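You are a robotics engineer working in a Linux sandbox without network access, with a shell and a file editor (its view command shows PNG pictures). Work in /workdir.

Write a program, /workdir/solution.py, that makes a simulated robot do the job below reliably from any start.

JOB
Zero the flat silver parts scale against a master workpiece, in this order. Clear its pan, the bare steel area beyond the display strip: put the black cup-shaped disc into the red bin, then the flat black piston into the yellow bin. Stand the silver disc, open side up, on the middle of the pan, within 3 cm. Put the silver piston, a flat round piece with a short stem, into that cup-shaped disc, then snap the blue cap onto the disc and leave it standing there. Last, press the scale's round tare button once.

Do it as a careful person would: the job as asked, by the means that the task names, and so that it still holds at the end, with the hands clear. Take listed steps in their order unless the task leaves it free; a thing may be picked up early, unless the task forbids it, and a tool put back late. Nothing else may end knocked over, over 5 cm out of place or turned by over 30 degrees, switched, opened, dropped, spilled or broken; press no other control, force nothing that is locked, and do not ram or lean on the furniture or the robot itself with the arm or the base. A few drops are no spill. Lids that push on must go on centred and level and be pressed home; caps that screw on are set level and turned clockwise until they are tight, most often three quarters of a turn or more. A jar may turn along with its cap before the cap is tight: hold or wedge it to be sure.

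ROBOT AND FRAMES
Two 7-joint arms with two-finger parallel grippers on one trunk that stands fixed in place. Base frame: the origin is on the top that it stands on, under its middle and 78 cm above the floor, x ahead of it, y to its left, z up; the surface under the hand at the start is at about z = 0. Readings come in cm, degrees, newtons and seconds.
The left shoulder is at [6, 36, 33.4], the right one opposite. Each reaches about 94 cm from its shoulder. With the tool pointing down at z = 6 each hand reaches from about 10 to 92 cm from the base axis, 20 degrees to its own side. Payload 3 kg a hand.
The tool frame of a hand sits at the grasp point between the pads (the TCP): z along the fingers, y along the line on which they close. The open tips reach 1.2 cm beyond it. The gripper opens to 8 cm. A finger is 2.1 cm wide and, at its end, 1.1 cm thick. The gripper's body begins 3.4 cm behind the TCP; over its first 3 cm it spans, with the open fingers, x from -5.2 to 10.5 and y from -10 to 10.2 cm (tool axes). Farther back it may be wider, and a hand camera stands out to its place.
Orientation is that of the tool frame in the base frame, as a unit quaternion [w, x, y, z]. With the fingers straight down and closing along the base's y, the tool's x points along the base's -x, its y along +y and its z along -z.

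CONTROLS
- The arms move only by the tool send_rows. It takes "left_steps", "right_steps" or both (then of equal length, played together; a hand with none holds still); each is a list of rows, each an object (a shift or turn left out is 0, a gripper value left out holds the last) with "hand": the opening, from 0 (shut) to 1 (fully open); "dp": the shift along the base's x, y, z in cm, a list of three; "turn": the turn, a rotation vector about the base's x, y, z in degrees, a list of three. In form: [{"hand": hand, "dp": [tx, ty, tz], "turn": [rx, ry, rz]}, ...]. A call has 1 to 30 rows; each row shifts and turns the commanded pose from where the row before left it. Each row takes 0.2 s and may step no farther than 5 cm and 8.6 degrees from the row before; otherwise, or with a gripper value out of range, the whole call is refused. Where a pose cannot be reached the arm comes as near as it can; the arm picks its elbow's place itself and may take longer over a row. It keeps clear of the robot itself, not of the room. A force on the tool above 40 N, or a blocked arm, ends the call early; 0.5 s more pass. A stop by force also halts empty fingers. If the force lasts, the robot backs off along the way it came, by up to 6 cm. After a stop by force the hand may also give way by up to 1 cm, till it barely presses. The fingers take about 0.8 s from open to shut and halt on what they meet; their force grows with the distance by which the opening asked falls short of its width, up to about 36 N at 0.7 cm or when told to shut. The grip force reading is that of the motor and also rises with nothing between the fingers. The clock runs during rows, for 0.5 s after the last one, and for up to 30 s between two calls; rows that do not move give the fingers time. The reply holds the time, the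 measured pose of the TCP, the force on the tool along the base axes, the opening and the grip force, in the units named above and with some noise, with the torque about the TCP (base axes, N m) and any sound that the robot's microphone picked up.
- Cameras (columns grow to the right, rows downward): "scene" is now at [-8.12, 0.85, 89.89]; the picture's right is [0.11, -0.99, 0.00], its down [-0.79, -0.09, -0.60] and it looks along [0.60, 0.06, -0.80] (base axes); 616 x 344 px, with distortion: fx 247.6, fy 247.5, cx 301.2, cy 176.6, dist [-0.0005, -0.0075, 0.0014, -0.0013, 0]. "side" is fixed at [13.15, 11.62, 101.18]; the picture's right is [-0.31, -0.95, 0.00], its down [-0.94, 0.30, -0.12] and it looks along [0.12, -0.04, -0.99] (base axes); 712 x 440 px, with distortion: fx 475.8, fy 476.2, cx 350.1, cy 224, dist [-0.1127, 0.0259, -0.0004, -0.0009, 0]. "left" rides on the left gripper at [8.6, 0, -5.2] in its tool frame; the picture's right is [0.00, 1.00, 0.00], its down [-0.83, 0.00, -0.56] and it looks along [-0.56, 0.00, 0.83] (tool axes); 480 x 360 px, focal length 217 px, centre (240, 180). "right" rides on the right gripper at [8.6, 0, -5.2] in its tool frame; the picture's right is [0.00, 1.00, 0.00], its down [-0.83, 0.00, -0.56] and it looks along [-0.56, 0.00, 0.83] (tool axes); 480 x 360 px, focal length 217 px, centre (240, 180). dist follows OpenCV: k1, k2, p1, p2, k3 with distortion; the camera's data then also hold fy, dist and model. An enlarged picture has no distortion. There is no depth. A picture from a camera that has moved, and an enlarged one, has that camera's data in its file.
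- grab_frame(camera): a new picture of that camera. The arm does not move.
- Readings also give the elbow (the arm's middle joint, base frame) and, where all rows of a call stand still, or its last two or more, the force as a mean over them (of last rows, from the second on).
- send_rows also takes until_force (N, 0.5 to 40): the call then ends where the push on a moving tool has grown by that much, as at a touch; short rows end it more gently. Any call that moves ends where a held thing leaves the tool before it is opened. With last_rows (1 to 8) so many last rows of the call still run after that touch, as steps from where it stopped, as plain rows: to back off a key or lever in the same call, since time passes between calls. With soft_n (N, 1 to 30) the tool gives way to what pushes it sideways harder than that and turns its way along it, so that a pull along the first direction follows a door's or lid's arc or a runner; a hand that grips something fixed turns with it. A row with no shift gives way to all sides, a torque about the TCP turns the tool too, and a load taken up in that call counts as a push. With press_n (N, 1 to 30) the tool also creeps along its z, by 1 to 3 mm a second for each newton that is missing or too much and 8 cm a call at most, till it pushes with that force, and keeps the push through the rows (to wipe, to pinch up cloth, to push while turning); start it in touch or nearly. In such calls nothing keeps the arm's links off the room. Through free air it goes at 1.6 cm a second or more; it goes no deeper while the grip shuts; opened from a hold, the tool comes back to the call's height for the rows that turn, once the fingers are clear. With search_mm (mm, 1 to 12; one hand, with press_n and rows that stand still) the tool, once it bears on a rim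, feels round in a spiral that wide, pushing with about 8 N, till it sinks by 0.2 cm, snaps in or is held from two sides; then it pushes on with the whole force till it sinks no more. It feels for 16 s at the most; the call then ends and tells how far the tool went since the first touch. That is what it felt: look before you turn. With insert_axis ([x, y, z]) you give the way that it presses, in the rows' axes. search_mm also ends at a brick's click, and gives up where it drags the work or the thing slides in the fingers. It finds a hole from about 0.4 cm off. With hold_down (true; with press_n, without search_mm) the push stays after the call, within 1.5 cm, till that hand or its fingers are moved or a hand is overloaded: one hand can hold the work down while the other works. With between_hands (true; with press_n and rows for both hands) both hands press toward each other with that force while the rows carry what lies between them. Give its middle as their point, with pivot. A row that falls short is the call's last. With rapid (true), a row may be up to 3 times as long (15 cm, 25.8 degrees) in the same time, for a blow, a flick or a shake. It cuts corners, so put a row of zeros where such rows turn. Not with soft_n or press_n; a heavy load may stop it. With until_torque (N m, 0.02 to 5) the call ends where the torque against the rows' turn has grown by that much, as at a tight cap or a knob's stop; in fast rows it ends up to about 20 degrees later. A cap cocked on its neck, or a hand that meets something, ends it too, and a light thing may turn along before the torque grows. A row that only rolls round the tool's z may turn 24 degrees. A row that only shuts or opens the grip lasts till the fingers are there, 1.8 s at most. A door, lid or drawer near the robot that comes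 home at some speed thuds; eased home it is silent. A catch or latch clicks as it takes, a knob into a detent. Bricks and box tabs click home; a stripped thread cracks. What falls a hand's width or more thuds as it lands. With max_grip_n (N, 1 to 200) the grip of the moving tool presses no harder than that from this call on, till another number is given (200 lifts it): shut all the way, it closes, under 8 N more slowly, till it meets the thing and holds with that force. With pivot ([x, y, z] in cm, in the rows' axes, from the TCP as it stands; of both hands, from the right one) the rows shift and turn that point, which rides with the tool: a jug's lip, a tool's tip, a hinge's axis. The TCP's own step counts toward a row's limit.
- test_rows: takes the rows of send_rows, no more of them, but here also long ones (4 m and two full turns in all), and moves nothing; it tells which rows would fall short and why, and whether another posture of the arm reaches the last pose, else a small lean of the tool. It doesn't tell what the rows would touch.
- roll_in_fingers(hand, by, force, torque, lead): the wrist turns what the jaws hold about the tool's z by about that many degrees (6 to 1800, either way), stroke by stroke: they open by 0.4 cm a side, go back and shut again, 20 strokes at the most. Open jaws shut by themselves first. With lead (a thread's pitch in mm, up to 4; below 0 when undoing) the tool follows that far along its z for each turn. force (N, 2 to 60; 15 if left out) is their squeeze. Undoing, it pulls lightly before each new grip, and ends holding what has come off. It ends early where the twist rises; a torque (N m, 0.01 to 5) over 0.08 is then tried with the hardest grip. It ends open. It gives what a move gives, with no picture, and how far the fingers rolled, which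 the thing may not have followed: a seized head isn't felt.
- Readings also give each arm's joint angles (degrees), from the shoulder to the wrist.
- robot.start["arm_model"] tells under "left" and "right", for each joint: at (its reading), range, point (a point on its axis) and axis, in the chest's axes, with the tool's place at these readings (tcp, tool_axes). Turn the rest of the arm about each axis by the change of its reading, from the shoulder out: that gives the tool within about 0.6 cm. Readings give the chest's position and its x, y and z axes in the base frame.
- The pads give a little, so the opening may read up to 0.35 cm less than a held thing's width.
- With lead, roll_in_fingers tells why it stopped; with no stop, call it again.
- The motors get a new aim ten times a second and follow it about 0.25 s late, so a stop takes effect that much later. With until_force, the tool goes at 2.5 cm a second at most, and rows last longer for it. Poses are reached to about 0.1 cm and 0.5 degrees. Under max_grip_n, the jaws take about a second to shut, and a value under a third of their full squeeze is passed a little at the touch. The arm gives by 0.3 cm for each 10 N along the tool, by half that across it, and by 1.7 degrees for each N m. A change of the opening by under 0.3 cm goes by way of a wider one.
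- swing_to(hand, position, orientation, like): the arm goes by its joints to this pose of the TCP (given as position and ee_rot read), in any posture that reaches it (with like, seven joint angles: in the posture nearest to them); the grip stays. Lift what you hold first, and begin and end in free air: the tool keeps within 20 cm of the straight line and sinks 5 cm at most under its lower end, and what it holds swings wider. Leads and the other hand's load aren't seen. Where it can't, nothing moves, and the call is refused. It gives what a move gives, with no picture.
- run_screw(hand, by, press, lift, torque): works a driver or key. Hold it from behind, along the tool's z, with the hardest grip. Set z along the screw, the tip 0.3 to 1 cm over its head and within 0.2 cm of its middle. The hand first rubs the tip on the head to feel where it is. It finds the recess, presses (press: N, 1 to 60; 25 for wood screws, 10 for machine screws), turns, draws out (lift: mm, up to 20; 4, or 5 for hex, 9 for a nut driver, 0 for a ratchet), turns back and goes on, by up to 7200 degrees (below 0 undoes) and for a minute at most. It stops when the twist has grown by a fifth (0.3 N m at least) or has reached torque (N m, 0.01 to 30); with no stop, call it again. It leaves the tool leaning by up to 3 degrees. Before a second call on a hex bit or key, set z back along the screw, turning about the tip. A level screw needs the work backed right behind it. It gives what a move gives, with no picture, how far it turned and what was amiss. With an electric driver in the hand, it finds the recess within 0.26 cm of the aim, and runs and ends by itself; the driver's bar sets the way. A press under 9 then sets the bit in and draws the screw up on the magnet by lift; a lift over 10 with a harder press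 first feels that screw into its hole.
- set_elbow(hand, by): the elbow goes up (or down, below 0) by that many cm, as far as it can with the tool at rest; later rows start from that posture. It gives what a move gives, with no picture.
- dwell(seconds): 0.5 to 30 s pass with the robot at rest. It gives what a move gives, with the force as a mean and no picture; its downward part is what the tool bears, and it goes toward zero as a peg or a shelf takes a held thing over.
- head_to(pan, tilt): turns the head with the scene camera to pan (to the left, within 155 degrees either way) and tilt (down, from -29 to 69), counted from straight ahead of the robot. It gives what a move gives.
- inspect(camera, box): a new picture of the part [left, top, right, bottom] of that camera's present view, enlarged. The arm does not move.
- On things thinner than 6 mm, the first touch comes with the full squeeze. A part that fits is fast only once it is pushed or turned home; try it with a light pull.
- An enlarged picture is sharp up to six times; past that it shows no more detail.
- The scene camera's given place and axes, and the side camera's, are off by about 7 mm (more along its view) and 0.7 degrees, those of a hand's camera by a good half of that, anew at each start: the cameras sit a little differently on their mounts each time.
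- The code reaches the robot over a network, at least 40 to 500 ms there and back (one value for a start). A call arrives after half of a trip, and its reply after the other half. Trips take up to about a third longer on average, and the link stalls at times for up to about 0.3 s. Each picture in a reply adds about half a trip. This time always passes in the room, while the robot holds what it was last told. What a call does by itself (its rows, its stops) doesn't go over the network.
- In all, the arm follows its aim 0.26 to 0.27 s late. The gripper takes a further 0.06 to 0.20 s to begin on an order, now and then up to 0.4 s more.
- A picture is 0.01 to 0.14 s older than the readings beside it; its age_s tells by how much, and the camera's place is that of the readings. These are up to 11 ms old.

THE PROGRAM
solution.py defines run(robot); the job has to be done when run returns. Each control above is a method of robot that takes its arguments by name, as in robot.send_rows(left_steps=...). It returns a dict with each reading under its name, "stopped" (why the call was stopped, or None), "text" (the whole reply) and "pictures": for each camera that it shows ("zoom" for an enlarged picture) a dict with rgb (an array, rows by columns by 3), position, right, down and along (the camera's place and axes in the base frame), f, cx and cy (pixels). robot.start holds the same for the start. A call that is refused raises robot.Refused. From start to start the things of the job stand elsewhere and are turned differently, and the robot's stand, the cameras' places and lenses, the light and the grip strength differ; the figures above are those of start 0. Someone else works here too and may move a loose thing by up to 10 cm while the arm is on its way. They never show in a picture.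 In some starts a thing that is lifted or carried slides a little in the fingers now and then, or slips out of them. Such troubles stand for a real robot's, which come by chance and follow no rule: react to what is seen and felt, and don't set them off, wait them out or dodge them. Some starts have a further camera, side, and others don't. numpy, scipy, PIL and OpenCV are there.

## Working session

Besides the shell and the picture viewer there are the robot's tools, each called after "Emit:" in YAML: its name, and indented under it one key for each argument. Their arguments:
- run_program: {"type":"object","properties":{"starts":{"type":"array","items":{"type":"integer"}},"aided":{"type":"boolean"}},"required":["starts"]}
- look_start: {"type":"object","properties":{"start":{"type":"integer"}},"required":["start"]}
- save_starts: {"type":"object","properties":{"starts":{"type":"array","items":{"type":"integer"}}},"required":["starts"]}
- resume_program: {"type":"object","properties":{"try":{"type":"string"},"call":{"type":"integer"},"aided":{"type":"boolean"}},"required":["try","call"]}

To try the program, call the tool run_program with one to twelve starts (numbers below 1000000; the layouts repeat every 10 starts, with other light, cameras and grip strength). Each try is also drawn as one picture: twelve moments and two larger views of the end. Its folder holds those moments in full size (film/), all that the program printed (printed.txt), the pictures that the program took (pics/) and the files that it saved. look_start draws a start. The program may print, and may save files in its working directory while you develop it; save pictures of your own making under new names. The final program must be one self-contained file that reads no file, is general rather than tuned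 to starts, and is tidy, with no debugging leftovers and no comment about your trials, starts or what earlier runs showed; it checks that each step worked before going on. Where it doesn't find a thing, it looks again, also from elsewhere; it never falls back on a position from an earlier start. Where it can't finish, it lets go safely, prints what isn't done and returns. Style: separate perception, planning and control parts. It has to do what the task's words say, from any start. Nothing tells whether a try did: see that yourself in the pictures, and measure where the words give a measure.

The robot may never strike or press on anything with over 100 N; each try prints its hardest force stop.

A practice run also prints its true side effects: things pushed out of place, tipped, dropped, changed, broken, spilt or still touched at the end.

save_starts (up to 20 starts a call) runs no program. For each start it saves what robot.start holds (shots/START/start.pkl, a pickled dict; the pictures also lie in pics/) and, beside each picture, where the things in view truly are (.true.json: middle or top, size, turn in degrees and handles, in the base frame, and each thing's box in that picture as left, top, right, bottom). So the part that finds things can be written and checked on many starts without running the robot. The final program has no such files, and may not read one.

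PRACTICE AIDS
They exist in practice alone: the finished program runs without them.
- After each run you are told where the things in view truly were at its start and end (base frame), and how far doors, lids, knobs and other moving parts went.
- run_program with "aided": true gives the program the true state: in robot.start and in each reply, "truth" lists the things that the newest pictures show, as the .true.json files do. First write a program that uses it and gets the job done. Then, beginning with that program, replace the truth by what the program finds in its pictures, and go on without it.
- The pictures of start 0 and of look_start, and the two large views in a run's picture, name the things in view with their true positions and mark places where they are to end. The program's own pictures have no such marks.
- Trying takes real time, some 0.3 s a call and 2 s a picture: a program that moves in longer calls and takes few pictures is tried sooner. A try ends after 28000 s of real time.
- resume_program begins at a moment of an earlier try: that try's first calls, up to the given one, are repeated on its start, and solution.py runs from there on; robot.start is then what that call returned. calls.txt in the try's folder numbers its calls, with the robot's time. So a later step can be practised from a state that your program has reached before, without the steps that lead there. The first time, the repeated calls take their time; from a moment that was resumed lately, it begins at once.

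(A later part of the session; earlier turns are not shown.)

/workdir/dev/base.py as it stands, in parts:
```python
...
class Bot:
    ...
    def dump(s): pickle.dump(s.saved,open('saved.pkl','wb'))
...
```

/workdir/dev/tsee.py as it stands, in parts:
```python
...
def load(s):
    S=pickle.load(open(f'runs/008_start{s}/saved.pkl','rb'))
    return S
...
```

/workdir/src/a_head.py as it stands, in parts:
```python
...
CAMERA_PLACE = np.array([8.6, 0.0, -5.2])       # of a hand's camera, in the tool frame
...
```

```bash
cd /workdir && ls runs/012_start21; cut -c1-260 runs/012_start21/log.txt; echo; cut -c1-260 runs/012_start28/log.txt
```

```text
calls.txt
film
film.png
log.txt
pics
printed.txt
solution.py
pallet (26.2,4.2,-6) 0.21
sight blue cap [ 36.9 -12.    0. ] -> [ 36.99 -12.08  -0.19] 0.71
sight black disc [26.1 -5.8  1.8] -> [26.07 -5.94  1.44] 0.68
sight black piston [30.8  4.7  1.8] -> [30.75  4.69  1.95] 0.77
sight silver disc [24.6 16.6  0. ] -> [24.56 16.88 -0.36] 0.7
sight silver piston [39.3  4.4  0. ] -> [39.57  4.51 -0.71] 0.73
survey (31, 0, 28) (26.5,-0.1,0) None {'red': (30.4,30.9,11), 'yellow': (36.0,-23.2,-4)} {'blue cap': [36.9, -12.0, 0.0], 'black disc': [26.0, -5.9, 1.8], 'black piston': [30.8, 4.7, 1.8], 'silver disc': [24.6, 16.7, 0.0], 'silver piston': [39.3, 4.4, 0.0]}
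pallet (54.5,10.0,0) 0.62
survey (53, 4, 36) (26.5,-0.1,0) (54.5,10.0,0) {'red': (30.4,30.9,11), 'yellow': (36.0,-23.2,-4)} {'blue cap': [36.9, -12.0, 0.0], 'black disc': [26.0, -5.9, 1.8], 'black piston': [30.8, 4.7, 1.8], 'silver disc': [24.6, 16.7, 0.0], 'silver piston': [39.3, 4.4,
plan black disc right Pose(point=array([26.04336387, -5.87218003,  3.7       ]), yaw=(60.0), pitch=0)
calibrated right [-0.44 -0.02 -0.33] [-0.31  0.21  0.07] [0.07 0.19 0.11 0.14 0.07 0.15 0.15]
follow red (32.3,33.9,282) 0.51 0.0
scale (26.5,-0.5,0) 0.68 (26.5,-0.5,0) 0.68
sight black disc [26.04 -5.87  1.8 ] -> [26.1  -6.3   1.81] 0.71
sight black disc [26.11 -6.3   1.8 ] -> [26.13 -6.29  1.82] 0.65
gripped black disc 3.81 [-0.08 -0.01  0.07]
SETBACK the right arm did not arrive (out of reach) [26.09 27.95  7.93] 90.5
SETBACK the right arm did not arrive (out of reach) [26.12 27.96  7.99] 96.1
SETBACK the right arm did not arrive (out of reach) [26.09 27.98  7.99] 100.4
SETBACK the right arm did not arrive (out of reach) [26.09 27.98  7.98] 104.8
SETBACK the right arm did not arrive (out of reach) [25.96 28.05  8.07] 109.5
SETBACK the right arm did not arrive (out of reach) [25.85 28.03  8.08] 114.2

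pallet (50.0,4.8,0) 0.41
sight blue cap [ 31.9 -20.1   0. ] -> [ 31.83 -19.79   0.44] 0.72
sight black disc [ 21.95 -13.15   1.8 ] -> [ 21.96 -12.95   2.09] 0.68
sight black piston [23.15 -4.25  1.8 ] -> [23.17 -4.16  2.49] 0.61
sight silver disc [14.8  6.6  0. ] -> [14.77  6.63  0.32] 0.75
sight silver piston [39.9  0.7  0. ] -> [39.72  0.76  0.33] 0.71
survey (31, 0, 28) (21.2,-7.7,0) (50.0,4.8,0) {'red': (23.7,19.1,203)} {'blue cap': [31.9, -20.1, 0.0], 'black disc': [21.9, -13.1, 1.8], 'black piston': [23.2, -4.3, 1.8], 'silver disc': [14.7, 6.7, 0.0], 'silver piston': [39.9, 0.8, 0.0]}
survey (53, 4, 36) (21.2,-7.7,0) (50.0,4.8,0) {'red': (23.7,19.1,203)} {'blue cap': [31.9, -20.1, 0.0], 'black disc': [21.9, -13.1, 1.8], 'black piston': [23.2, -4.3, 1.8], 'silver disc': [14.7, 6.7, 0.0], 'silver piston': [39.9, 0.8, 0.0]}
survey (38, 20, 30) (21.2,-7.7,0) (50.0,4.8,0) {'red': (23.6,18.9,203)} {'blue cap': [31.9, -20.1, 0.0], 'black disc': [21.9, -13.1, 1.8], 'black piston': [23.2, -4.3, 1.8], 'silver disc': [14.7, 6.7, 0.0], 'silver piston': [39.9, 0.8, 0.0]}
survey (38, -18, 30) (21.2,-7.7,0) (50.0,4.8,0) {'red': (23.6,18.9,203), 'yellow': (27.2,-35.7,219)} {'blue cap': [31.9, -20.1, 0.0], 'black disc': [21.9, -13.1, 1.8], 'black piston': [23.2, -4.3, 1.8], 'silver disc': [14.7, 6.7, 0.0], 'silver piston': [39.9, 
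plan black disc right Pose(point=array([ 21.94165884, -13.07586877,   3.93087099]), yaw=(60.0), pitch=-15)
calibrated right [-0.13 -0.11  0.38] [ 0.02  0.03 -0.15] [0.08 0.06 0.08 0.12 0.09 0.11 0.07]
scale (21.3,-7.8,0) 0.65 (21.3,-7.9,0) 0.64
sight black disc [ 21.94 -13.08   1.8 ] -> [ 22.01 -13.09   1.83] 0.72
sight black disc [ 22.01 -13.08   1.8 ] -> [ 22.04 -13.08   1.78] 0.68
gripped black disc 3.88 [-0.06  0.12 -0.08]
follow red (23.8,18.8,203) 0.84 0.0
scale (-3.9,-33.0,3) 0.0 (23.2,4.1,15) 0.07
load black disc kept [-0.035  0.1   -0.009] 0.69 free [-0.073  0.099  0.015] 0.5 0.71 
set down [-0.    0.01 -0.13]
follow red (23.7,18.7,203) 1.0 0.0
scale (-3.9,-33.0,3) 0.0 (23.8,4.3,7) 0.05
dark area black disc 14.580000000000004
sight black disc [23.49 18.95  0.3 ] -> [23.52 18.95  0.29] 0.73
plan black piston left Pose(point=array([23.16087894, -4.25376119,  3.77      ]), yaw=(-70.0), pitch=0)
calibrated left [ 0.02  0.16 -0.05] [-0.24  0.14 -0.03] [0.03 0.12 0.1  0.08 0.13 0.06 0.06]
follow yellow (30.9,-37.4,287) 0.53 0.0
scale (21.3,-7.7,1) 0.61 (21.4,-7.8,1) 0.62
sight black piston [23.16 -4.25  1.8 ] -> [23.18 -4.38  1.82] 0.59
sight black piston [23.19 -4.39  1.8 ] -> [23.2  -4.43  1.78] 0.65
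gripped black piston 0.66 [-0.02 -0.12  0.04]
SETBACK the left arm did not arrive (out of reach) [ 25.15 -23.29   6.79] 198.3
set down [-0.03  0.01  0.  ]
plan black piston left Pose(point=array([ 25.08387402, -23.18523044,   1.97      ]), yaw=(-70.0), pitch=0)
follow yellow (28.7,-37.4,304) 0.59 0.01
scale (21.3,-7.9,0) 0.11 (20.1,-7.5,14) 0.09
sight black piston [ 25.08 -23.19   0.  ] -> [ 24.97 -23.15   0.03] 0.61
sight black piston [ 24.98 -23.16   0.  ] -> [ 25.   -23.21  -0.03] 0.58
gripped black piston 0.67 [-0.11  0.13  0.2 ]
SETBACK the left arm did not arrive (out of reach) [ 27.18 -34.61   8.16] 230.0
SETBACK the left arm did not arrive (out of reach) [ 26.84 -34.02   8.17] 237.9
SETBACK the left arm did not arrive (out of reach) [ 26.81 -34.02   8.18] 245.0
SETBACK the left arm did not arrive (out of reach) [ 26.81 -34.02   8.18] 252.7
SETBACK the left arm did not arrive (out of reach) [ 26.81 -34.02   8.18] 259.8
```

```bash
cd /workdir && tail -22 runs/012_start21/calls.txt | cut -c1-300; echo; tail -12 runs/012_start28/calls.txt | cut -c1-300; cat runs/012_start21/printed.txt | cut -c1-300; ls runs/012_start21/film runs/012_start21/pics | head -80
```

```text
26 58.4 s send_rows
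27 58.6 s inspect
28 62.1 s send_rows
29 62.3 s inspect
30 68.8 s send_rows
31 68.9 s inspect
32 71.7 s send_rows
33 74.2 s send_rows
34 74.4 s grab_frame
35 75.0 s inspect
36 77.6 s send_rows
37 77.8 s inspect
38 80.8 s send_rows
39 82.5 s send_rows
40 89.6 s send_rows
41 90.5 s send_rows
42 96.1 s send_rows
43 100.4 s send_rows
44 104.8 s send_rows
45 109.5 s send_rows
46 114.2 s send_rows
47 118.9 s send_rows

91 215.3 s grab_frame
92 216.3 s inspect
93 218.9 s send_rows
94 219.0 s inspect
95 221.7 s send_rows
96 223.6 s send_rows
97 230.0 s send_rows
98 237.9 s send_rows
99 245.0 s send_rows
100 252.7 s send_rows
101 259.8 s send_rows
102 266.8 s send_rows
Setback: the right arm did not arrive (out of reach).
Setback: the right arm did not arrive (out of reach).
Setback: the right arm did not arrive (out of reach).
Setback: the right arm did not arrive (out of reach).
Setback: the right arm did not arrive (out of reach).
Setback: the right arm did not arrive (out of reach).
Not done: put the black disc into the red bin; put the black piston into the yellow bin; stand the silver disc on the pan; put the silver piston into the disc; snap the blue cap on; press the tare button.
Traceback (most recent call last):
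  File "solution.py", line 1495, in run
    Job(robot).run()
    ~~~~~~~~~~~~~~^^
  File "solution.py", line 1487, in run
    self.put_aside()
    ~~~~~~~~~~~~~~^^
  File "solution.py", line 1242, in put_aside
    self.set_down(self.carry(free_spots(self.world, self.arm.held()[0]), 1.2, tilt=20))
                  ~~~~~~~~~~^^^^^^^^^^^^^^^^^^^^^^^^^^^^^^^^^^^^^^^^^^^^^^^^^^^^^^^^^^
  File "solution.py", line 1220, in carry
    self.travel(pose.shifted(above * UP), lowest=min(arm.point[2], pose.point[2]) + 0.7)
    ~~~~~~~~~~~^^^^^^^^^^^^^^^^^^^^^^^^^^^^^^^^^^^^^^^^^^^^^^^^^^^^^^^^^^^^^^^^^^^^^^^^^
  File "solution.py", line 1028, in travel
    arm.follow([pose for k, pose in enumerate(route) if pose.point[2] < 24 or k % 2] + [goal])
    ~~~~~~~~~~^^^^^^^^^^^^^^^^^^^^^^^^^^^^^^^^^^^^^^^^^^^^^^^^^^^^^^^^^^^^^^^^^^^^^^^^^^^^^^^^
  File "solution.py", line 934, in follow
    raise Setback(f"the {self.side} arm did not arrive ({stopped or 'out of reach'})")
<run_path>.Setback: the right arm did not arrive (out of reach)
runs/012_start21/film:
00_0s.png
01_7s.png
02_19s.png
03_26s.png
04_42s.png
05_52s.png
06_69s.png
07_74s.png
08_90s.png
09_96s.png
10_114s.png
11_119s.png

runs/012_start21/pics:
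000_left.json
000_left.png
000_right.json
000_right.png
000_scene.json
000_scene.png
000_side.json
000_side.png
006_right.json
006_right.png
007_zoom.json
007_zoom.png
008_zoom.json
008_zoom.png
009_zoom.json
009_zoom.png
010_zoom.json
010_zoom.png
012_zoom.json
012_zoom.png
013_zoom.json
013_zoom.png
014_zoom.json
014_zoom.png
016_zoom.json
016_zoom.png
017_zoom.json
017_zoom.png
020_right.json
020_right.png
024_zoom.json
024_zoom.png
027_zoom.json
027_zoom.png
029_zoom.json
029_zoom.png
032_zoom.json
032_zoom.png
035_zoom.json
035_zoom.png
037_zoom.json
037_zoom.png
040_zoom.json
040_zoom.png
044_right.json
044_right.png
045_zoom.json
045_zoom.png
047_zoom.json
047_zoom.png
```

View /workdir/runs/012_start21/film.png

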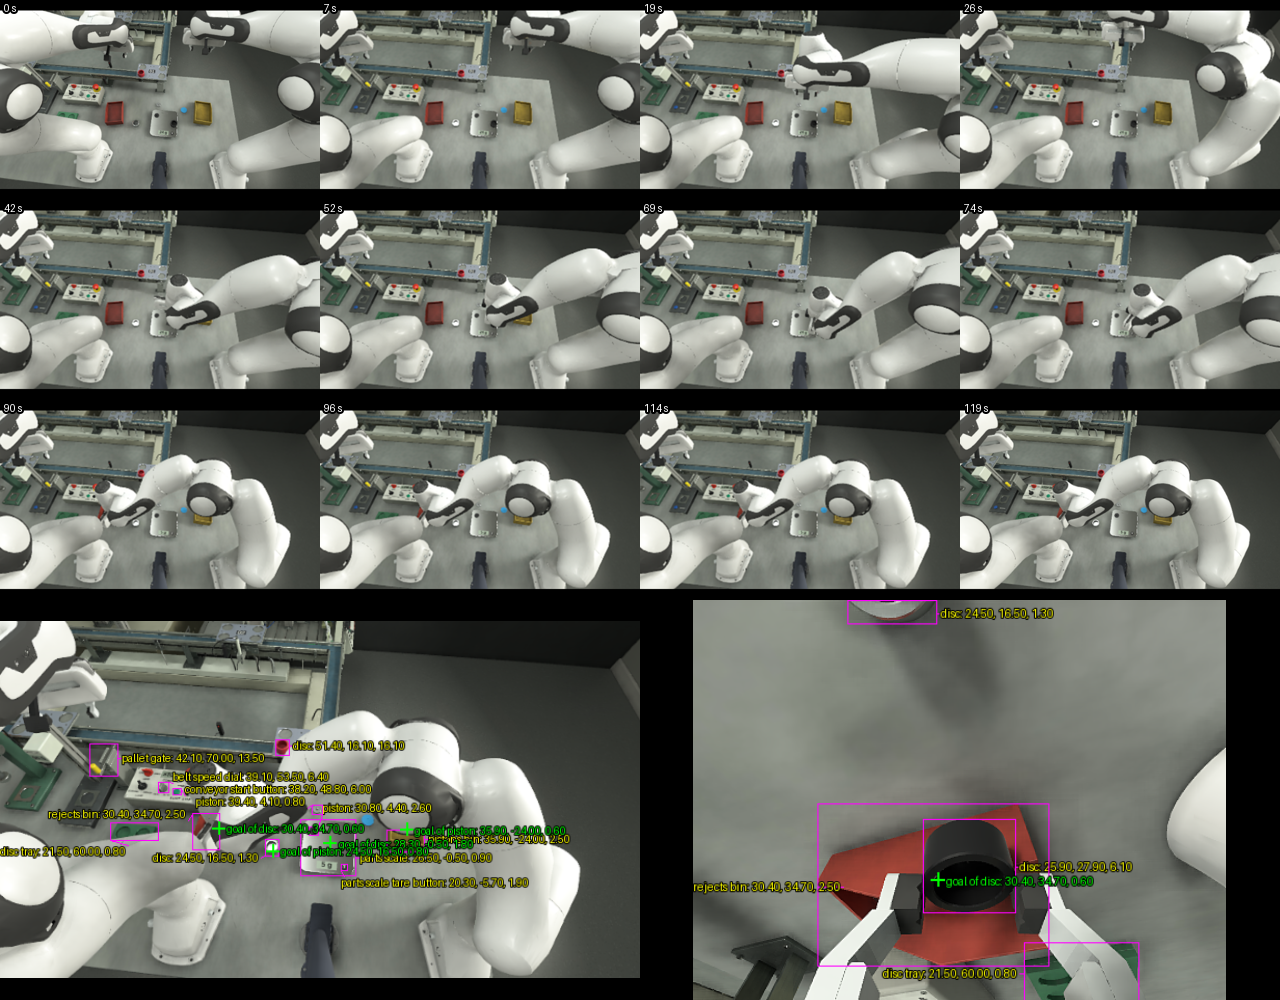

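```bash
cd /workdir && cp solution.py /tmp/sol_keep.py && cat > solution.py <<'EOF'
import numpy as np
def run(robot):
    s=robot.start
    print(s["text"][:1500])
    for dp in ([4,3,0],[4,0,0],[0,3,0],[4,3,5],[8,5,0]):
        r=robot.test_rows(right_steps=[{"dp":dp}])
        print(dp, r["text"][:600], [k for k in r])
EOF
grep -n "" runs/012_start22/log.txt | cut -c1-200 | sed -n 1,140p
```

```text
1:pallet (50.2,4.8,0) 0.44
2:sight blue cap [ 32.7 -17.    0. ] -> [ 32.64 -16.76   0.39] 0.74
3:sight black disc [27.05 -9.25  1.8 ] -> [27.06 -9.21  1.8 ] 0.66
4:sight black piston [24.95 -2.75  1.8 ] -> [24.91 -2.65  2.39] 0.67
5:sight silver disc [16.1  9.3  0. ] -> [16.04  9.39 -0.03] 0.72
6:sight silver piston [36.2 -1.4  0. ] -> [36.17 -1.45 -0.06] 0.75
7:survey (31, 0, 28) (22.0,-4.9,0) (50.2,4.8,0) {'red': (29.1,18.8,285), 'yellow': (40.5,-29.3,172)} {'blue cap': [32.7, -17.0, 0.0], 'black disc': [27.1, -9.2, 1.8], 'black piston': [24.9, -2.7, 1.8]
8:plan black disc right Pose(point=array([27.06213226, -9.20644874,  3.78694717]), yaw=(50.0), pitch=-5)
9:sight black disc [20.66 -8.66  1.8 ] -> [20.63 -8.62  1.84] 0.78
10:survey ((27.06213225997373), (-9.206448738689229), 24) (22.1,-4.9,0) (50.2,4.8,0) {'red': (29.1,18.8,285), 'yellow': (40.5,-29.3,172)} {'blue cap': [32.7, -17.0, 0.0], 'black piston': [24.9, -2.7, 
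11:SETBACK the black disc was not where it had been seen [27.14 -8.99 23.93] 46.0
12:plan black disc right Pose(point=array([20.63171531, -8.61707367,  3.86409989]), yaw=(60.0), pitch=-10)
13:calibrated right [-0.01 -0.48 -0.  ] [ 0.1  -0.01  0.5 ] [0.11 0.1  0.07 0.12 0.1  0.09 0.06]
14:follow red (31.8,17.2,16) 0.17 0.11
15:scale (21.5,-4.8,0) 0.64 (21.6,-4.9,-1) 0.64
16:sight black disc [20.63 -8.62  1.8 ] -> [20.11 -8.56  1.77] 0.72
17:sight black disc [20.11 -8.57  1.8 ] -> [20.12 -8.55  1.77] 0.64
18:gripped black disc 3.83 [ 0.12  0.1  -0.08]
19:follow red (28.6,19.0,285) 0.9 0.02
20:scale (21.3,-4.3,-1) 0.03 (29.7,3.0,18) 0.09
21:load black disc kept [-0.413 -0.233 -0.071] 0.02 free [-0.275 -0.084  1.37 ] 3.5 0.73 SLID
22:set down [-0.08  0.11  0.17]
23:follow red (28.6,19.0,285) 1.0 0.0
24:scale (21.3,-4.3,-3) 0.04 (30.4,3.3,18) 0.1
25:dark area black disc 13.480000000000002
26:sight black disc [29.06 18.86  0.3 ] -> [28.98 18.7   0.26] 0.77
27:plan black piston right Pose(point=array([24.92232276, -2.69471076,  3.77      ]), yaw=(60.0), pitch=0)
28:scale (21.6,-4.8,0) 0.47 (21.6,-4.7,0) 0.47
29:sight black piston [24.92 -2.69  1.8 ] -> [24.37 -2.62  1.8 ] 0.61
30:sight black piston [24.37 -2.62  1.8 ] -> [24.42 -2.58  1.74] 0.57
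31:gripped black piston 0.64 [-0.08  0.03  0.1 ]
32:follow red (21.2,18.1,277) 0.08 0.33
33:follow yellow (39.9,-29.2,172) 0.99 0.0
34:scale (22.0,-5.4,1) 0.14 (22.0,-5.3,1) 0.14
35:gone [(28.6,19.0,285)]
36:survey ((28.59406529797247), (18.994107632444617), 24) (21.5,-4.8,0) (50.2,4.8,0) {'yellow': (39.9,-29.2,172), 'red': (28.7,18.9,285)} {'blue cap': [32.7, -17.0, 0.0], 'silver disc': [16.0, 9.4, 0.
37:follow yellow (39.8,-29.3,171) 0.96 0.0
38:scale (22.4,-5.5,-2) 0.06 (33.3,-7.8,21) 0.08
39:load black piston kept [ 0.064 -0.08   0.   ] 0.51 free [-0.123 -0.085  0.198] 0.9 0.62 SLID
40:set down [0.07 0.11 0.07]
41:follow yellow (39.7,-29.2,172) 1.0 0.0
42:follow red (28.7,19.0,283) 0.69 0.0
43:scale (21.9,-5.1,0) 0.15 (22.2,-5.3,3) 0.14
44:dark area black piston 5.990000000000001
45:sight black piston [ 40.09 -29.1    0.3 ] -> [ 40.04 -29.11   0.16] 0.72
46:plan silver disc right Pose(point=array([16.0455323 ,  9.38205213,  2.        ]), yaw=(60.0), pitch=0)
47:follow red (28.7,19.0,285) 0.61 0.0
48:scale (21.4,-4.9,-1) 0.17 (21.4,-4.8,-1) 0.17
49:sight silver disc [16.05  9.38  0.  ] -> [15.59  9.52 -0.05] 0.59
50:sight silver disc [15.57  9.48  0.  ] -> [ 1.558e+01  9.480e+00 -1.000e-02] 0.65
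51:gripped silver disc 3.81 [-0.14 -0.07 -0.05]
52:load silver disc kept [ 0.075 -0.063 -0.   ] 0.51 free [-0.048 -0.065  0.05 ] 0.4 0.53 
53:follow red (33.3,22.9,196) 0.01 0.19
54:scale (21.6,-4.8,0) 0.54 (21.5,-4.8,0) 0.55
55:set down [ 0.01 -0.06  0.04]
56:sight silver disc [23.36 -4.81  1.8 ] -> [23.42 -4.7   1.76] 0.75
57:follow red (28.4,18.8,284) 0.5 0.0
58:scale (21.5,-4.7,0) 0.68 (21.6,-4.9,-1) 0.66
59:plan silver piston right Pose(point=array([36.15028862, -1.44490481,  1.97      ]), yaw=(30.0), pitch=0)
60:follow red (28.5,18.9,285) 0.39 0.0
61:scale (21.6,-4.7,0) 0.12 (21.7,-4.7,1) 0.12
62:sight silver piston [36.15 -1.44  0.  ] -> [35.64 -1.38 -0.1 ] 0.67
63:sight silver piston [35.59 -1.42  0.  ] -> [35.64 -1.39 -0.09] 0.57
64:gripped silver piston 0.67 [-0.04 -0.01  0.1 ]
65:load silver piston kept [-0.068 -0.09   0.   ] 0.53 free [-0.293 -0.078  0.168] 1.0 0.65 SLID
66:cup [ 0.017 -0.013 -0.   ] 0.62
67:stroke [ 0.056 -0.015  0.133]
68:stroke [-0.024  0.025 -0.087]
69:stroke [ 0.036  0.025 -0.007]
70:stroke [-0.044 -0.005  0.033]
71:stroke [-0.004 -0.055 -0.017]
72:stroke [-0.024  0.055  0.023]
73:peck (0, 0) [-0.054  0.075 -0.207] [0.5, 0.4, 0.2]
74:load silver piston kept [ 0.11  0.03 -0.  ] 0.6 free [0.061 0.027 0.084] 1.0 0.67 
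75:cup [-0.01 -0.01  0.  ] 0.63
76:stroke [ 0.057  0.086 -0.047]
77:stroke [0.007 0.036 0.043]
78:stroke [-0.013  0.016  0.013]
79:peck (0, 0) [ 0.097 -0.064 -0.097] [0.2, 0.6, 0.8]
80:load silver piston kept [ 0.022 -0.035 -0.   ] 0.59 free [-0.028 -0.038  0.091] 1.0 0.66 
81:cup [0.004 0.006 0.   ] 0.61
82:stroke [-0.063 -0.04   0.033]
83:stroke [ 0.047  0.04  -0.037]
84:stroke [-0.003 -0.03   0.013]
85:stroke [-0.023 -0.04   0.023]
86:stroke [-0.043  0.05  -0.047]
87:stroke [-0.003  0.03   0.033]
88:peck (0, 0) [ 0.027  0.03  -0.127] [-0.7, 1.3, -0.2]
89:load silver piston kept [-0.056  0.079  0.   ] 0.54 free [0.037 0.046 0.058] 3.7 0.65 SLID
90:cup [-0.055  0.001  0.   ] 0.62
91:load silver piston kept [-0.06  -0.041  0.004] 0.65 free [-0.031 -0.039 -0.024] 0.2 0.67 
92:cup [0.024 0.015 0.   ] 0.64
93:stroke [0.027 0.01  0.101]
94:stroke [ 0.007 -0.01   0.041]
95:peck ((0.030000000000000006), (0.05196152422706631)) [-0.003 -0.03  -0.159] [0.2, 0.2, 0.2]
96:load silver piston kept [ 0.007 -0.01  -0.   ] 0.63 free [0.066 0.002 0.011] 2.3 0.66 
97:cup [-0.021 -0.008  0.   ] 0.6
98:stroke [-0.032  0.013  0.071]
99:stroke [ 0.058 -0.017 -0.009]
100:stroke [-0.032 -0.037  0.021]
101:stroke [ 0.018 -0.037 -0.049]
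102:stroke [-0.022  0.043 -0.039]
103:stroke [-0.012  0.063  0.041]
104:peck ((-0.029999999999999985), (0.05196152422706632)) [-0.012  0.053 -0.149] [0.0, 0.4, -0.5]
105:load silver piston kept [-0.025  0.009  0.002] 0.63 free [ 0.049  0.024 -0.022] 1.4 0.66 
106:cup [0.013 0.005 0.   ] 0.61
107:stroke [-0.067  0.04   0.111]
108:stroke [-0.047  0.     0.041]
109:stroke [ 0.053 -0.07  -0.109]
110:stroke [0.063 0.04  0.051]
111:stroke [-0.037  0.     0.021]
112:stroke [-0.037 -0.03   0.001]
113:peck ((-0.06), (7.347880794884118e-18)) [ 0.023 -0.03  -0.169] [0.1, 0.1, 0.7]
114:load silver piston kept [-0.006 -0.026  0.   ] 0.63 free [ 0.067 -0.021 -0.023] 1.4 0.66 
115:cup [ 0.007 -0.008  0.   ] 0.62
116:stroke [0.054 0.05  0.121]
117:stroke [-0.116 -0.03  -0.089]
118:stroke [ 0.064 -0.02  -0.069]
119:stroke [0.004 0.08  0.141]
120:stroke [ 0.044 -0.11  -0.099]
121:stroke [-0.066  0.06   0.031]
122:peck ((-0.030000000000000027), (-0.0519615242270663)) [-0.006  0.06  -0.189] [-0.7, -0.4, 0.7]
123:load silver piston kept [-0.032  0.046  0.002] 0.59 free [0.104 0.034 0.001] 4.1 0.65 
124:cup [-0.011  0.02   0.   ] 0.63
125:stroke [-0.015  0.057  0.08 ]
126:stroke [ 0.065 -0.043  0.04 ]
127:stroke [-0.025 -0.003 -0.02 ]
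128:stroke [0.075 0.027 0.02 ]
129:stroke [-0.035 -0.003 -0.08 ]
130:stroke [-0.035 -0.053  0.03 ]
131:peck ((0.029999999999999957), (-0.05196152422706634)) [-0.005  0.007 -0.18 ] [-0.1, 0.1, 1.2]
132:load silver piston kept [-0.029 -0.027  0.002] 0.59 free [ 0.139 -0.019 -0.028] 3.3 0.65 
133:cup [0.016 0.006 0.   ] 0.62
134:stroke [ 0.011 -0.055 -0.045]
135:stroke [-0.049  0.015  0.025]
136:stroke [ 0.081 -0.035  0.065]
137:stroke [-0.059  0.035 -0.005]
138:stroke [ 0.041 -0.035 -0.055]
139:stroke [-0.099 -0.005  0.065]
140:peck ((0.12), (0.0)) [-0.029  0.005 -0.205] [0.2, -0.3, 0.3]
```

Emit:
resume_program:
  try: "012_start21"
  call: 41

```text
start 21: the program ran to its end; ended at 90 s after 5 calls; force stops 0; side effects: disc black is still touched; picture: runs/013_start21/film.png
truly, at the start (base frame, cm): disc middle [26.0, -6.3, 2.9], turned 133.0 degrees; rejects bin middle [30.3, 30.7, 2.5], turned 11.0 degrees; piston middle [30.8, 4.4, 2.6], turned 67.0 degrees; pistons bin middle [35.9, -24.0, 2.5], turned -4.0 degrees; disc middle [24.5, 16.5, 1.3], turned -167.0 degrees; parts scale pan top [28.3, -0.5, 1.8], turned -90.0 degrees; piston middle [39.4, 4.1, 0.8], turned -43.0 degrees; parts scale tare button middle [20.3, -5.7, 1.9], slid to -0.0 (shut 0.0, open 0.2); disc middle [51.4, 16.1, 16.1], turned 0.0 degrees; pallet plate middle [54.5, 9.8, 13.0], turned 0.0 degrees; emergency stop middle [44.0, 44.9, 8.1], slid to 0.0 (shut 0.0, open 0.8); conveyor stop button middle [38.2, 44.9, 6.0], slid to -0.0 (shut 0.0, open 0.4); conveyor start button middle [38.2, 48.8, 6.0], slid to -0.0 (shut 0.0, open 0.4); belt speed dial middle [39.1, 53.5, 6.4], turned to 0.0 degrees (shut -45.0, open 45.0); cap middle [37.0, -12.5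, 0.4], turned 0.0 degrees; main switch middle [44.6, 60.3, 6.4], turned to 90.0 degrees (shut 0.0, open 90.0)
truly, at the end (base frame, cm): disc middle [26.1, 27.9, 5.9], turned 145.0 degrees; rejects bin middle [30.4, 34.7, 2.5], turned -3.0 degrees; piston middle [30.8, 4.4, 2.6], turned 67.0 degrees; pistons bin middle [35.9, -24.0, 2.5], turned -4.0 degrees; disc middle [24.5, 16.5, 1.3], turned -167.0 degrees; parts scale pan top [28.3, -0.5, 1.8], turned -90.0 degrees; piston middle [39.4, 4.1, 0.8], turned -43.0 degrees; parts scale tare button middle [20.3, -5.7, 1.9], slid to -0.0 (shut 0.0, open 0.2); conveyor stop button middle [38.2, 44.9, 6.0], slid to -0.0 (shut 0.0, open 0.4); conveyor start button middle [38.2, 48.8, 6.0], slid to -0.0 (shut 0.0, open 0.4); emergency stop middle [44.0, 44.9, 8.1], slid to 0.0 (shut 0.0, open 0.8); belt speed dial middle [39.1, 53.5, 6.4], turned to 0.0 degrees (shut -45.0, open 45.0); disc middle [51.4, 16.1, 16.1], turned 0.0 degrees; parts scale middle [26.5, -0.5, 0.9], turned -90.0 degrees; pallet gate middle [42.1, 70.0, 13.5], slid to 0.0 (shut 0.0, open 2.4); disc tray middle [21.5, 60.0, 0.8], turned 0.0 degrees
truly, parts that move: parts scale tare button slides from 0 (shut) to 2 (open) mm: -0 at the start, -0 to -0 on the way, -0 at the end; emergency stop slides from 0 (shut) to 8 (open) mm: 0 at the start, 0 to 0 on the way, 0 at the end; conveyor stop button slides from 0 (shut) to 4 (open) mm: -0 at the start, -0 to -0 on the way, -0 at the end; conveyor start button slides from 0 (shut) to 4 (open) mm: -0 at the start, -0 to -0 on the way, -0 at the end; belt speed dial turns from -45 (shut) to 45 (open) degrees: 0 at the start, 0 to 0 on the way, 0 at the end; main switch turns from 0 (shut) to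 90 (open) degrees: 90 at the start, 90 to 90 on the way, 90 at the end; pallet gate slides from 0 (shut) to 24 (open) mm: 0 at the start, 0 to 0 on the way, 0 at the end; destination switch turns from -45 (shut) to 45 (open) degrees: -45 at the start, -45 to -45 on the way, -45 at the end
clock: 89.3
left_position: [34.05, 56.97, 42.02]
left_ee_rot: [-0.001, -0.172, 0.985, -0.001]
left_wrist_force: [-0.4, 0.4, -0.6]
left_moment: [0.02, 0.04, 0.0]
left_grip_width: 8.02
left_grasp_force: 0.0
left_joint angles: [-15.4, -40.0, -16.7, 140.8, -10.8, 78.4, -6.3]
left_elbow: [-8.36, 34.44, 62.73]
right_position: [26.12, 27.96, 8.0]
right_ee_rot: [0.002, -0.569, 0.823, -0.002]
right_wrist_force: [0.2, 0.0, 0.4]
right_moment: [0.0, -0.01, -0.02]
right_grip_width: 3.8
right_grasp_force: 23.3
right_joint angles: [55.0, 42.5, 19.7, 97.9, -19.9, 43.1, 15.3]
right_elbow: [19.41, -12.22, 51.78]
right hand out of reach, approached as far as the arm can: row 1 (row 1: the arm would meet the other arm; short by 0.6 cm and 0.0 degrees)
right joints allow a turn about the tool's z of: [0.0, -240.0]
chest position: [-0.01, 0.02, 33.39]
chest axes: [[1.0, 0.0, 0.0], [0.0, 1.0, 0.0], [0.0, 0.0, 1.0]]
head pan, tilt: [5.9, 59.9]
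[4, 3, 0] every row is in reach ['stopped', 'text', 'every row is in reach', 'pictures']
[4, 0, 0] every row is in reach ['stopped', 'text', 'every row is in reach', 'pictures']
[0, 3, 0] right hand would fall short: row 1 (row 1: the arm would meet the other arm; short by 3.0 cm and 0.0 degrees; no clear posture reaches the last pose from here; it does with the tool turned by [-6.0, 14.0, 0.0] degrees about the base axes) ['stopped', 'text', 'right hand would fall short', 'pictures']
[4, 3, 5] every row is in reach ['stopped', 'text', 'every row is in reach', 'pictures']
[8, 5, 0] every row is in reach ['stopped', 'text', 'every row is in reach', 'pictures']
```

```bash
cd /workdir && cp /tmp/sol_keep.py solution.py && cat > dev/ld.py <<'EOF'
import pickle,glob,sys
import numpy as np
def LOG(*a): pass
def DUMP(*a): pass
for f in ('a_head.py','b_see.py','c_plan.py','d_ctrl.py'): exec(open('/workdir/src/'+f).read())
def dumps(run):
    out=[]
    try:
        with open(f'/workdir/runs/{run}/dump.pkl','rb') as f:
            while True:
                try: out.append(pickle.load(f))
                except EOFError: break
    except FileNotFoundError: pass
    return out
EOF
cat > dev/t7.py <<'EOF'
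exec(open('/workdir/dev/ld.py').read())
import os
for run in sorted(os.listdir('/workdir/runs')):
    D=dumps(run)
    if D: print(run,len(D),[d[1] for d in D][:6])
D=dumps('012_start22')
for d in D[:14]:
    _,name,pic,mount,point,axes,opening,foot,axis=d
    print(name,(pic['position']-(point+axes@CAMERA_PLACE)).round(3), pic.get('age_s'), pic['rgb'].shape, round(pic['f']), list(pic)[:12] if name=='black disc' else '')
EOF
python dev/t7.py; sed -n 140,400p runs/012_start22/log.txt | grep -v stroke | cut -c1-160 | grep -v "^cup\|^follow\|^scale" | head -90
```

```text
012_start22 93 ['black disc', 'black piston', 'silver disc', 'silver piston', 'silver piston', 'silver piston']
012_start26 3 ['black disc', 'black piston', 'silver disc']
012_start28 1 ['black disc']
012_start29 5 ['black disc', 'black piston', 'silver disc', 'silver piston', 'blue cap']
black disc [ 0.027 -0.079 -0.072] 0.03 (360, 480, 3) 615 ['position', 'right', 'down', 'along', 'f', 'cx', 'cy', 'age_s', 'rgb']
black piston [ 0.038 -0.066 -0.077] 0.028 (360, 480, 3) 868 
silver disc [ 0.057 -0.088 -0.064] 0.036 (360, 480, 3) 630 
silver piston [ 0.091 -0.063 -0.079] 0.038 (360, 480, 3) 668 
silver piston [ 0.054 -0.048 -0.082] 0.042 (360, 480, 3) 690 
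silver piston [ 0.066 -0.071 -0.094] 0.024 (360, 480, 3) 685 
silver piston [ 0.028 -0.036 -0.068] 0.049 (360, 480, 3) 685 
silver piston [ 0.047 -0.053 -0.045] 0.05 (360, 480, 3) 691 
silver piston [ 0.049 -0.05  -0.076] 0.043 (360, 480, 3) 694 
silver piston [ 0.042 -0.06  -0.053] 0.048 (360, 480, 3) 704 
silver piston [ 0.06  -0.082 -0.049] 0.047 (360, 480, 3) 704 
silver piston [ 0.058 -0.061 -0.08 ] 0.019 (360, 480, 3) 717 
silver piston [ 0.053 -0.057 -0.048] 0.021 (360, 480, 3) 694 
silver piston [ 0.069 -0.1   -0.06 ] 0.05 (360, 480, 3) 694 
peck ((0.12), (0.0)) [-0.029  0.005 -0.205] [0.2, -0.3, 0.3]
load silver piston kept [ 0.017  0.027 -0.001] 0.57 free [ 0.209  0.003 -0.029] 4.6 0.65 
peck ((0.06000000000000001), (0.10392304845413262)) [-0.065 -0.02  -0.219] [-0.3, -0.2, 0.9]
load silver piston kept [-0.033 -0.036  0.002] 0.58 free [ 0.169 -0.024 -0.033] 4.7 0.66 
peck ((-0.05999999999999997), (0.10392304845413264)) [ 0.051  0.008 -0.19 ] [-0.8, 0.1, -0.3]
load silver piston kept [ 0.074  0.006 -0.005] 0.56 free [ 0.243  0.015 -0.012] 5.0 0.66 SLID
load silver piston kept [-0.028  0.086  0.004] 0.64 free [-0.034  0.082 -0.008] 1.1 0.63 
peck ((-0.06000000000000005), (-0.1039230484541326)) [-0.014 -0.014 -0.163] [0.1, 0.0, 2.1]
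load silver piston kept [-0.067 -0.013  0.01 ] 0.66 free [-0.037 -0.011 -0.012] 0.3 0.67 
peck ((0.059999999999999915), (-0.10392304845413268)) [ 0.013  0.034 -0.168] [-0.6, 0.2, 0.3]
SETBACK the silver piston does not go into the silver disc [23.   -4.49  8.08] 477.8
set down [ 0.15 -0.   -0.17]
plan silver piston right Pose(point=array([33.59902535, -2.76195445,  1.97      ]), yaw=(20.0), pitch=0)
sight silver piston [33.6  -2.76  0.  ] -> [33.37 -2.7  -0.13] 0.58
sight silver piston [33.29 -2.73  0.  ] -> [33.36 -2.7  -0.08] 0.55
gripped silver piston 0.65 [ 0.01 -0.03  0.  ]
load silver piston kept [ 0.016 -0.04  -0.   ] 0.53 free [-0.216 -0.042  0.172] 1.0 0.67 SLID
peck (0, 0) [ 0.035  0.029 -0.172] [-0.1, -0.2, 1.1]
load silver piston kept [-0.051 -0.021  0.   ] 0.64 free [-0.025 -0.02  -0.023] 1.1 0.65 
peck (0, 0) [ 0.065  0.08  -0.192] [0.0, -0.3, 0.3]
load silver piston kept [-0.032  0.003  0.   ] 0.66 free [-0.004  0.001 -0.029] 1.3 0.67 
peck (0, 0) [ 0.007  0.042 -0.192] [0.0, 0.2, 1.8]
load silver piston kept [-0.022  0.012 -0.   ] 0.65 free [ 0.031  0.017 -0.04 ] 0.8 0.67 
peck ((0.06), (0.0)) [-0.04   0.004 -0.192] [0.4, 0.4, 0.1]
load silver piston kept [ 0.085 -0.053 -0.   ] 0.64 free [ 0.097 -0.049 -0.001] 0.7 0.64 
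peck ((0.030000000000000006), (0.05196152422706631)) [ 0.056 -0.033 -0.201] [-0.2, -0.2, 1.3]
load silver piston kept [-0.03   0.048 -0.   ] 0.65 free [-0.008  0.052 -0.004] 0.5 0.65 
peck ((-0.029999999999999985), (0.05196152422706632)) [-0.044 -0.008  0.039] [0.1, 0.2, 0.3]
load silver piston kept [ 0.26   0.016 -0.   ] 0.54 free [0.089 0.01  0.194] 0.4 0.63 
peck ((-0.06), (7.347880794884118e-18)) [-0.063 -0.05   0.019] [0.5, -0.3, 0.7]
load silver piston kept [ 0.096 -0.045  0.   ] 0.49 free [-0.165 -0.013  0.192] 1.1 0.66 SLID
peck ((-0.030000000000000027), (-0.0519615242270663)) [ 0.083 -0.03  -0.183] [-0.4, 0.0, 0.4]
load silver piston kept [-0.001 -0.022  0.   ] 0.65 free [ 0.002 -0.021 -0.003] 1.1 0.65 
peck ((0.029999999999999957), (-0.05196152422706634)) [ 0.052 -0.03  -0.193] [-0.1, -0.1, 0.8]
load silver piston kept [-0.068  0.024 -0.   ] 0.63 free [-0.011  0.024 -0.054] 1.1 0.65 
peck ((0.12), (0.0)) [ 0.094  0.028 -0.154] [0.1, 0.3, -0.1]
load silver piston kept [-0.004  0.011 -0.   ] 0.63 free [ 0.071  0.003 -0.05 ] 1.7 0.64 
peck ((0.06000000000000001), (0.10392304845413262)) [ 0.077  0.101 -0.143] [-0.5, -0.4, 0.4]
load silver piston kept [ 0.033 -0.009  0.   ] 0.63 free [ 0.078 -0.011 -0.026] 1.7 0.64 
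peck ((-0.05999999999999997), (0.10392304845413264)) [ 0.065 -0.049 -0.184] [0.1, 0.4, 0.7]
load silver piston kept [-0.013 -0.042 -0.   ] 0.63 free [ 0.037 -0.041 -0.031] 1.6 0.64 
peck ((-0.12), (1.4695761589768237e-17)) [-0.005  0.034 -0.173] [-0.2, 0.3, 0.5]
load silver piston kept [0.019 0.018 0.   ] 0.64 free [ 0.061  0.021 -0.025] 1.7 0.64 
peck ((-0.06000000000000005), (-0.1039230484541326)) [ 0.045 -0.026 -0.164] [0.2, 0.8, 0.2]
load silver piston kept [0.038 0.029 0.   ] 0.63 free [0.054 0.03  0.001] 1.9 0.64 
peck ((0.059999999999999915), (-0.10392304845413268)) [ 0.013  0.044 -0.194] [0.1, -0.2, -0.6]
SETBACK the silver piston does not go into the silver disc [23.21 -4.8   8.21] 747.0
set down [ 0.05  0.08 -0.14]
plan silver piston right Pose(point=array([33.44782857, -4.70525389,  1.97      ]), yaw=(20.0), pitch=0)
sight silver piston [33.45 -4.71  0.  ] -> [33.32 -4.78 -0.12] 0.57
sight silver piston [33.25 -4.81  0.  ] -> [33.3  -4.78 -0.08] 0.54
gripped silver piston 0.67 [0.06 0.13 0.  ]
load silver piston kept [-0.074 -0.09  -0.   ] 0.52 free [-0.291 -0.092  0.167] 0.6 0.65 SLID
peck (0, 0) [-0.026  0.032 -0.188] [-0.1, -0.8, 0.7]
load silver piston kept [ 0.093  0.027 -0.   ] 0.64 free [0.076 0.026 0.016] 0.8 0.64 
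peck (0, 0) [-0.005  0.053 -0.156] [0.3, 0.4, 0.1]
load silver piston kept [-0.09   0.001 -0.   ] 0.65 free [-0.08   0.003  0.005] 0.2 0.65 
peck (0, 0) [ 0.036 -0.046 -0.167] [0.1, 0.1, 0.6]
load silver piston kept [0.044 0.002 0.   ] 0.63 free [0.076 0.003 0.004] 0.5 0.65 
peck ((0.06), (0.0)) [-0.049 -0.005 -0.186] [0.2, -0.6, 1.4]
load silver piston kept [-0.053  0.01  -0.   ] 0.63 free [ 0.005  0.018 -0.012] 0.6 0.65 
peck ((0.030000000000000006), (0.05196152422706631)) [-0.037 -0.038 -0.186] [-0.4, -0.3, -0.3]
load silver piston kept [-0.024 -0.014 -0.   ] 0.63 free [ 0.059 -0.01  -0.032] 0.5 0.66 
peck ((-0.029999999999999985), (0.05196152422706632)) [-0.021 -0.005 -0.186] [-1.0, -0.8, 0.0]
load silver piston kept [-0.007 -0.004 -0.   ] 0.62 free [ 0.063  0.004 -0.016] 0.8 0.65 
peck ((-0.06), (7.347880794884118e-18)) [-0.051  0.024 -0.186] [-0.3, 0.1, 0.5]
load silver piston kept [0.748 0.006 0.   ] 0.39 free [0.189 0.02  0.416] 1.3 0.65 SLID
peck ((-0.030000000000000027), (-0.0519615242270663)) [-0.067  0.04  -0.162] [-0.9, -0.1, -0.4]
load silver piston kept [-0.089  0.016 -0.   ] 0.61 free [-0.002  0.006 -0.018] 3.4 0.64 
peck ((0.029999999999999957), (-0.05196152422706634)) [-0.065  0.047 -0.182] [-0.1, 0.5, 0.1]
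load silver piston kept [ 0.044 -0.035 -0.   ] 0.58 free [ 0.133 -0.008 -0.005] 3.9 0.63 
peck ((0.12), (0.0)) [-0.04   0.062 -0.232] [0.5, -0.2, -1.4]
load silver piston kept [-0.067 -0.024 -0.   ] 0.6 free [ 0.109  0.007 -0.061] 4.6 0.65 
peck ((0.06000000000000001), (0.10392304845413262)) [ 0.017 -0.035 -0.192] [1.2, 0.0, 0.6]
```

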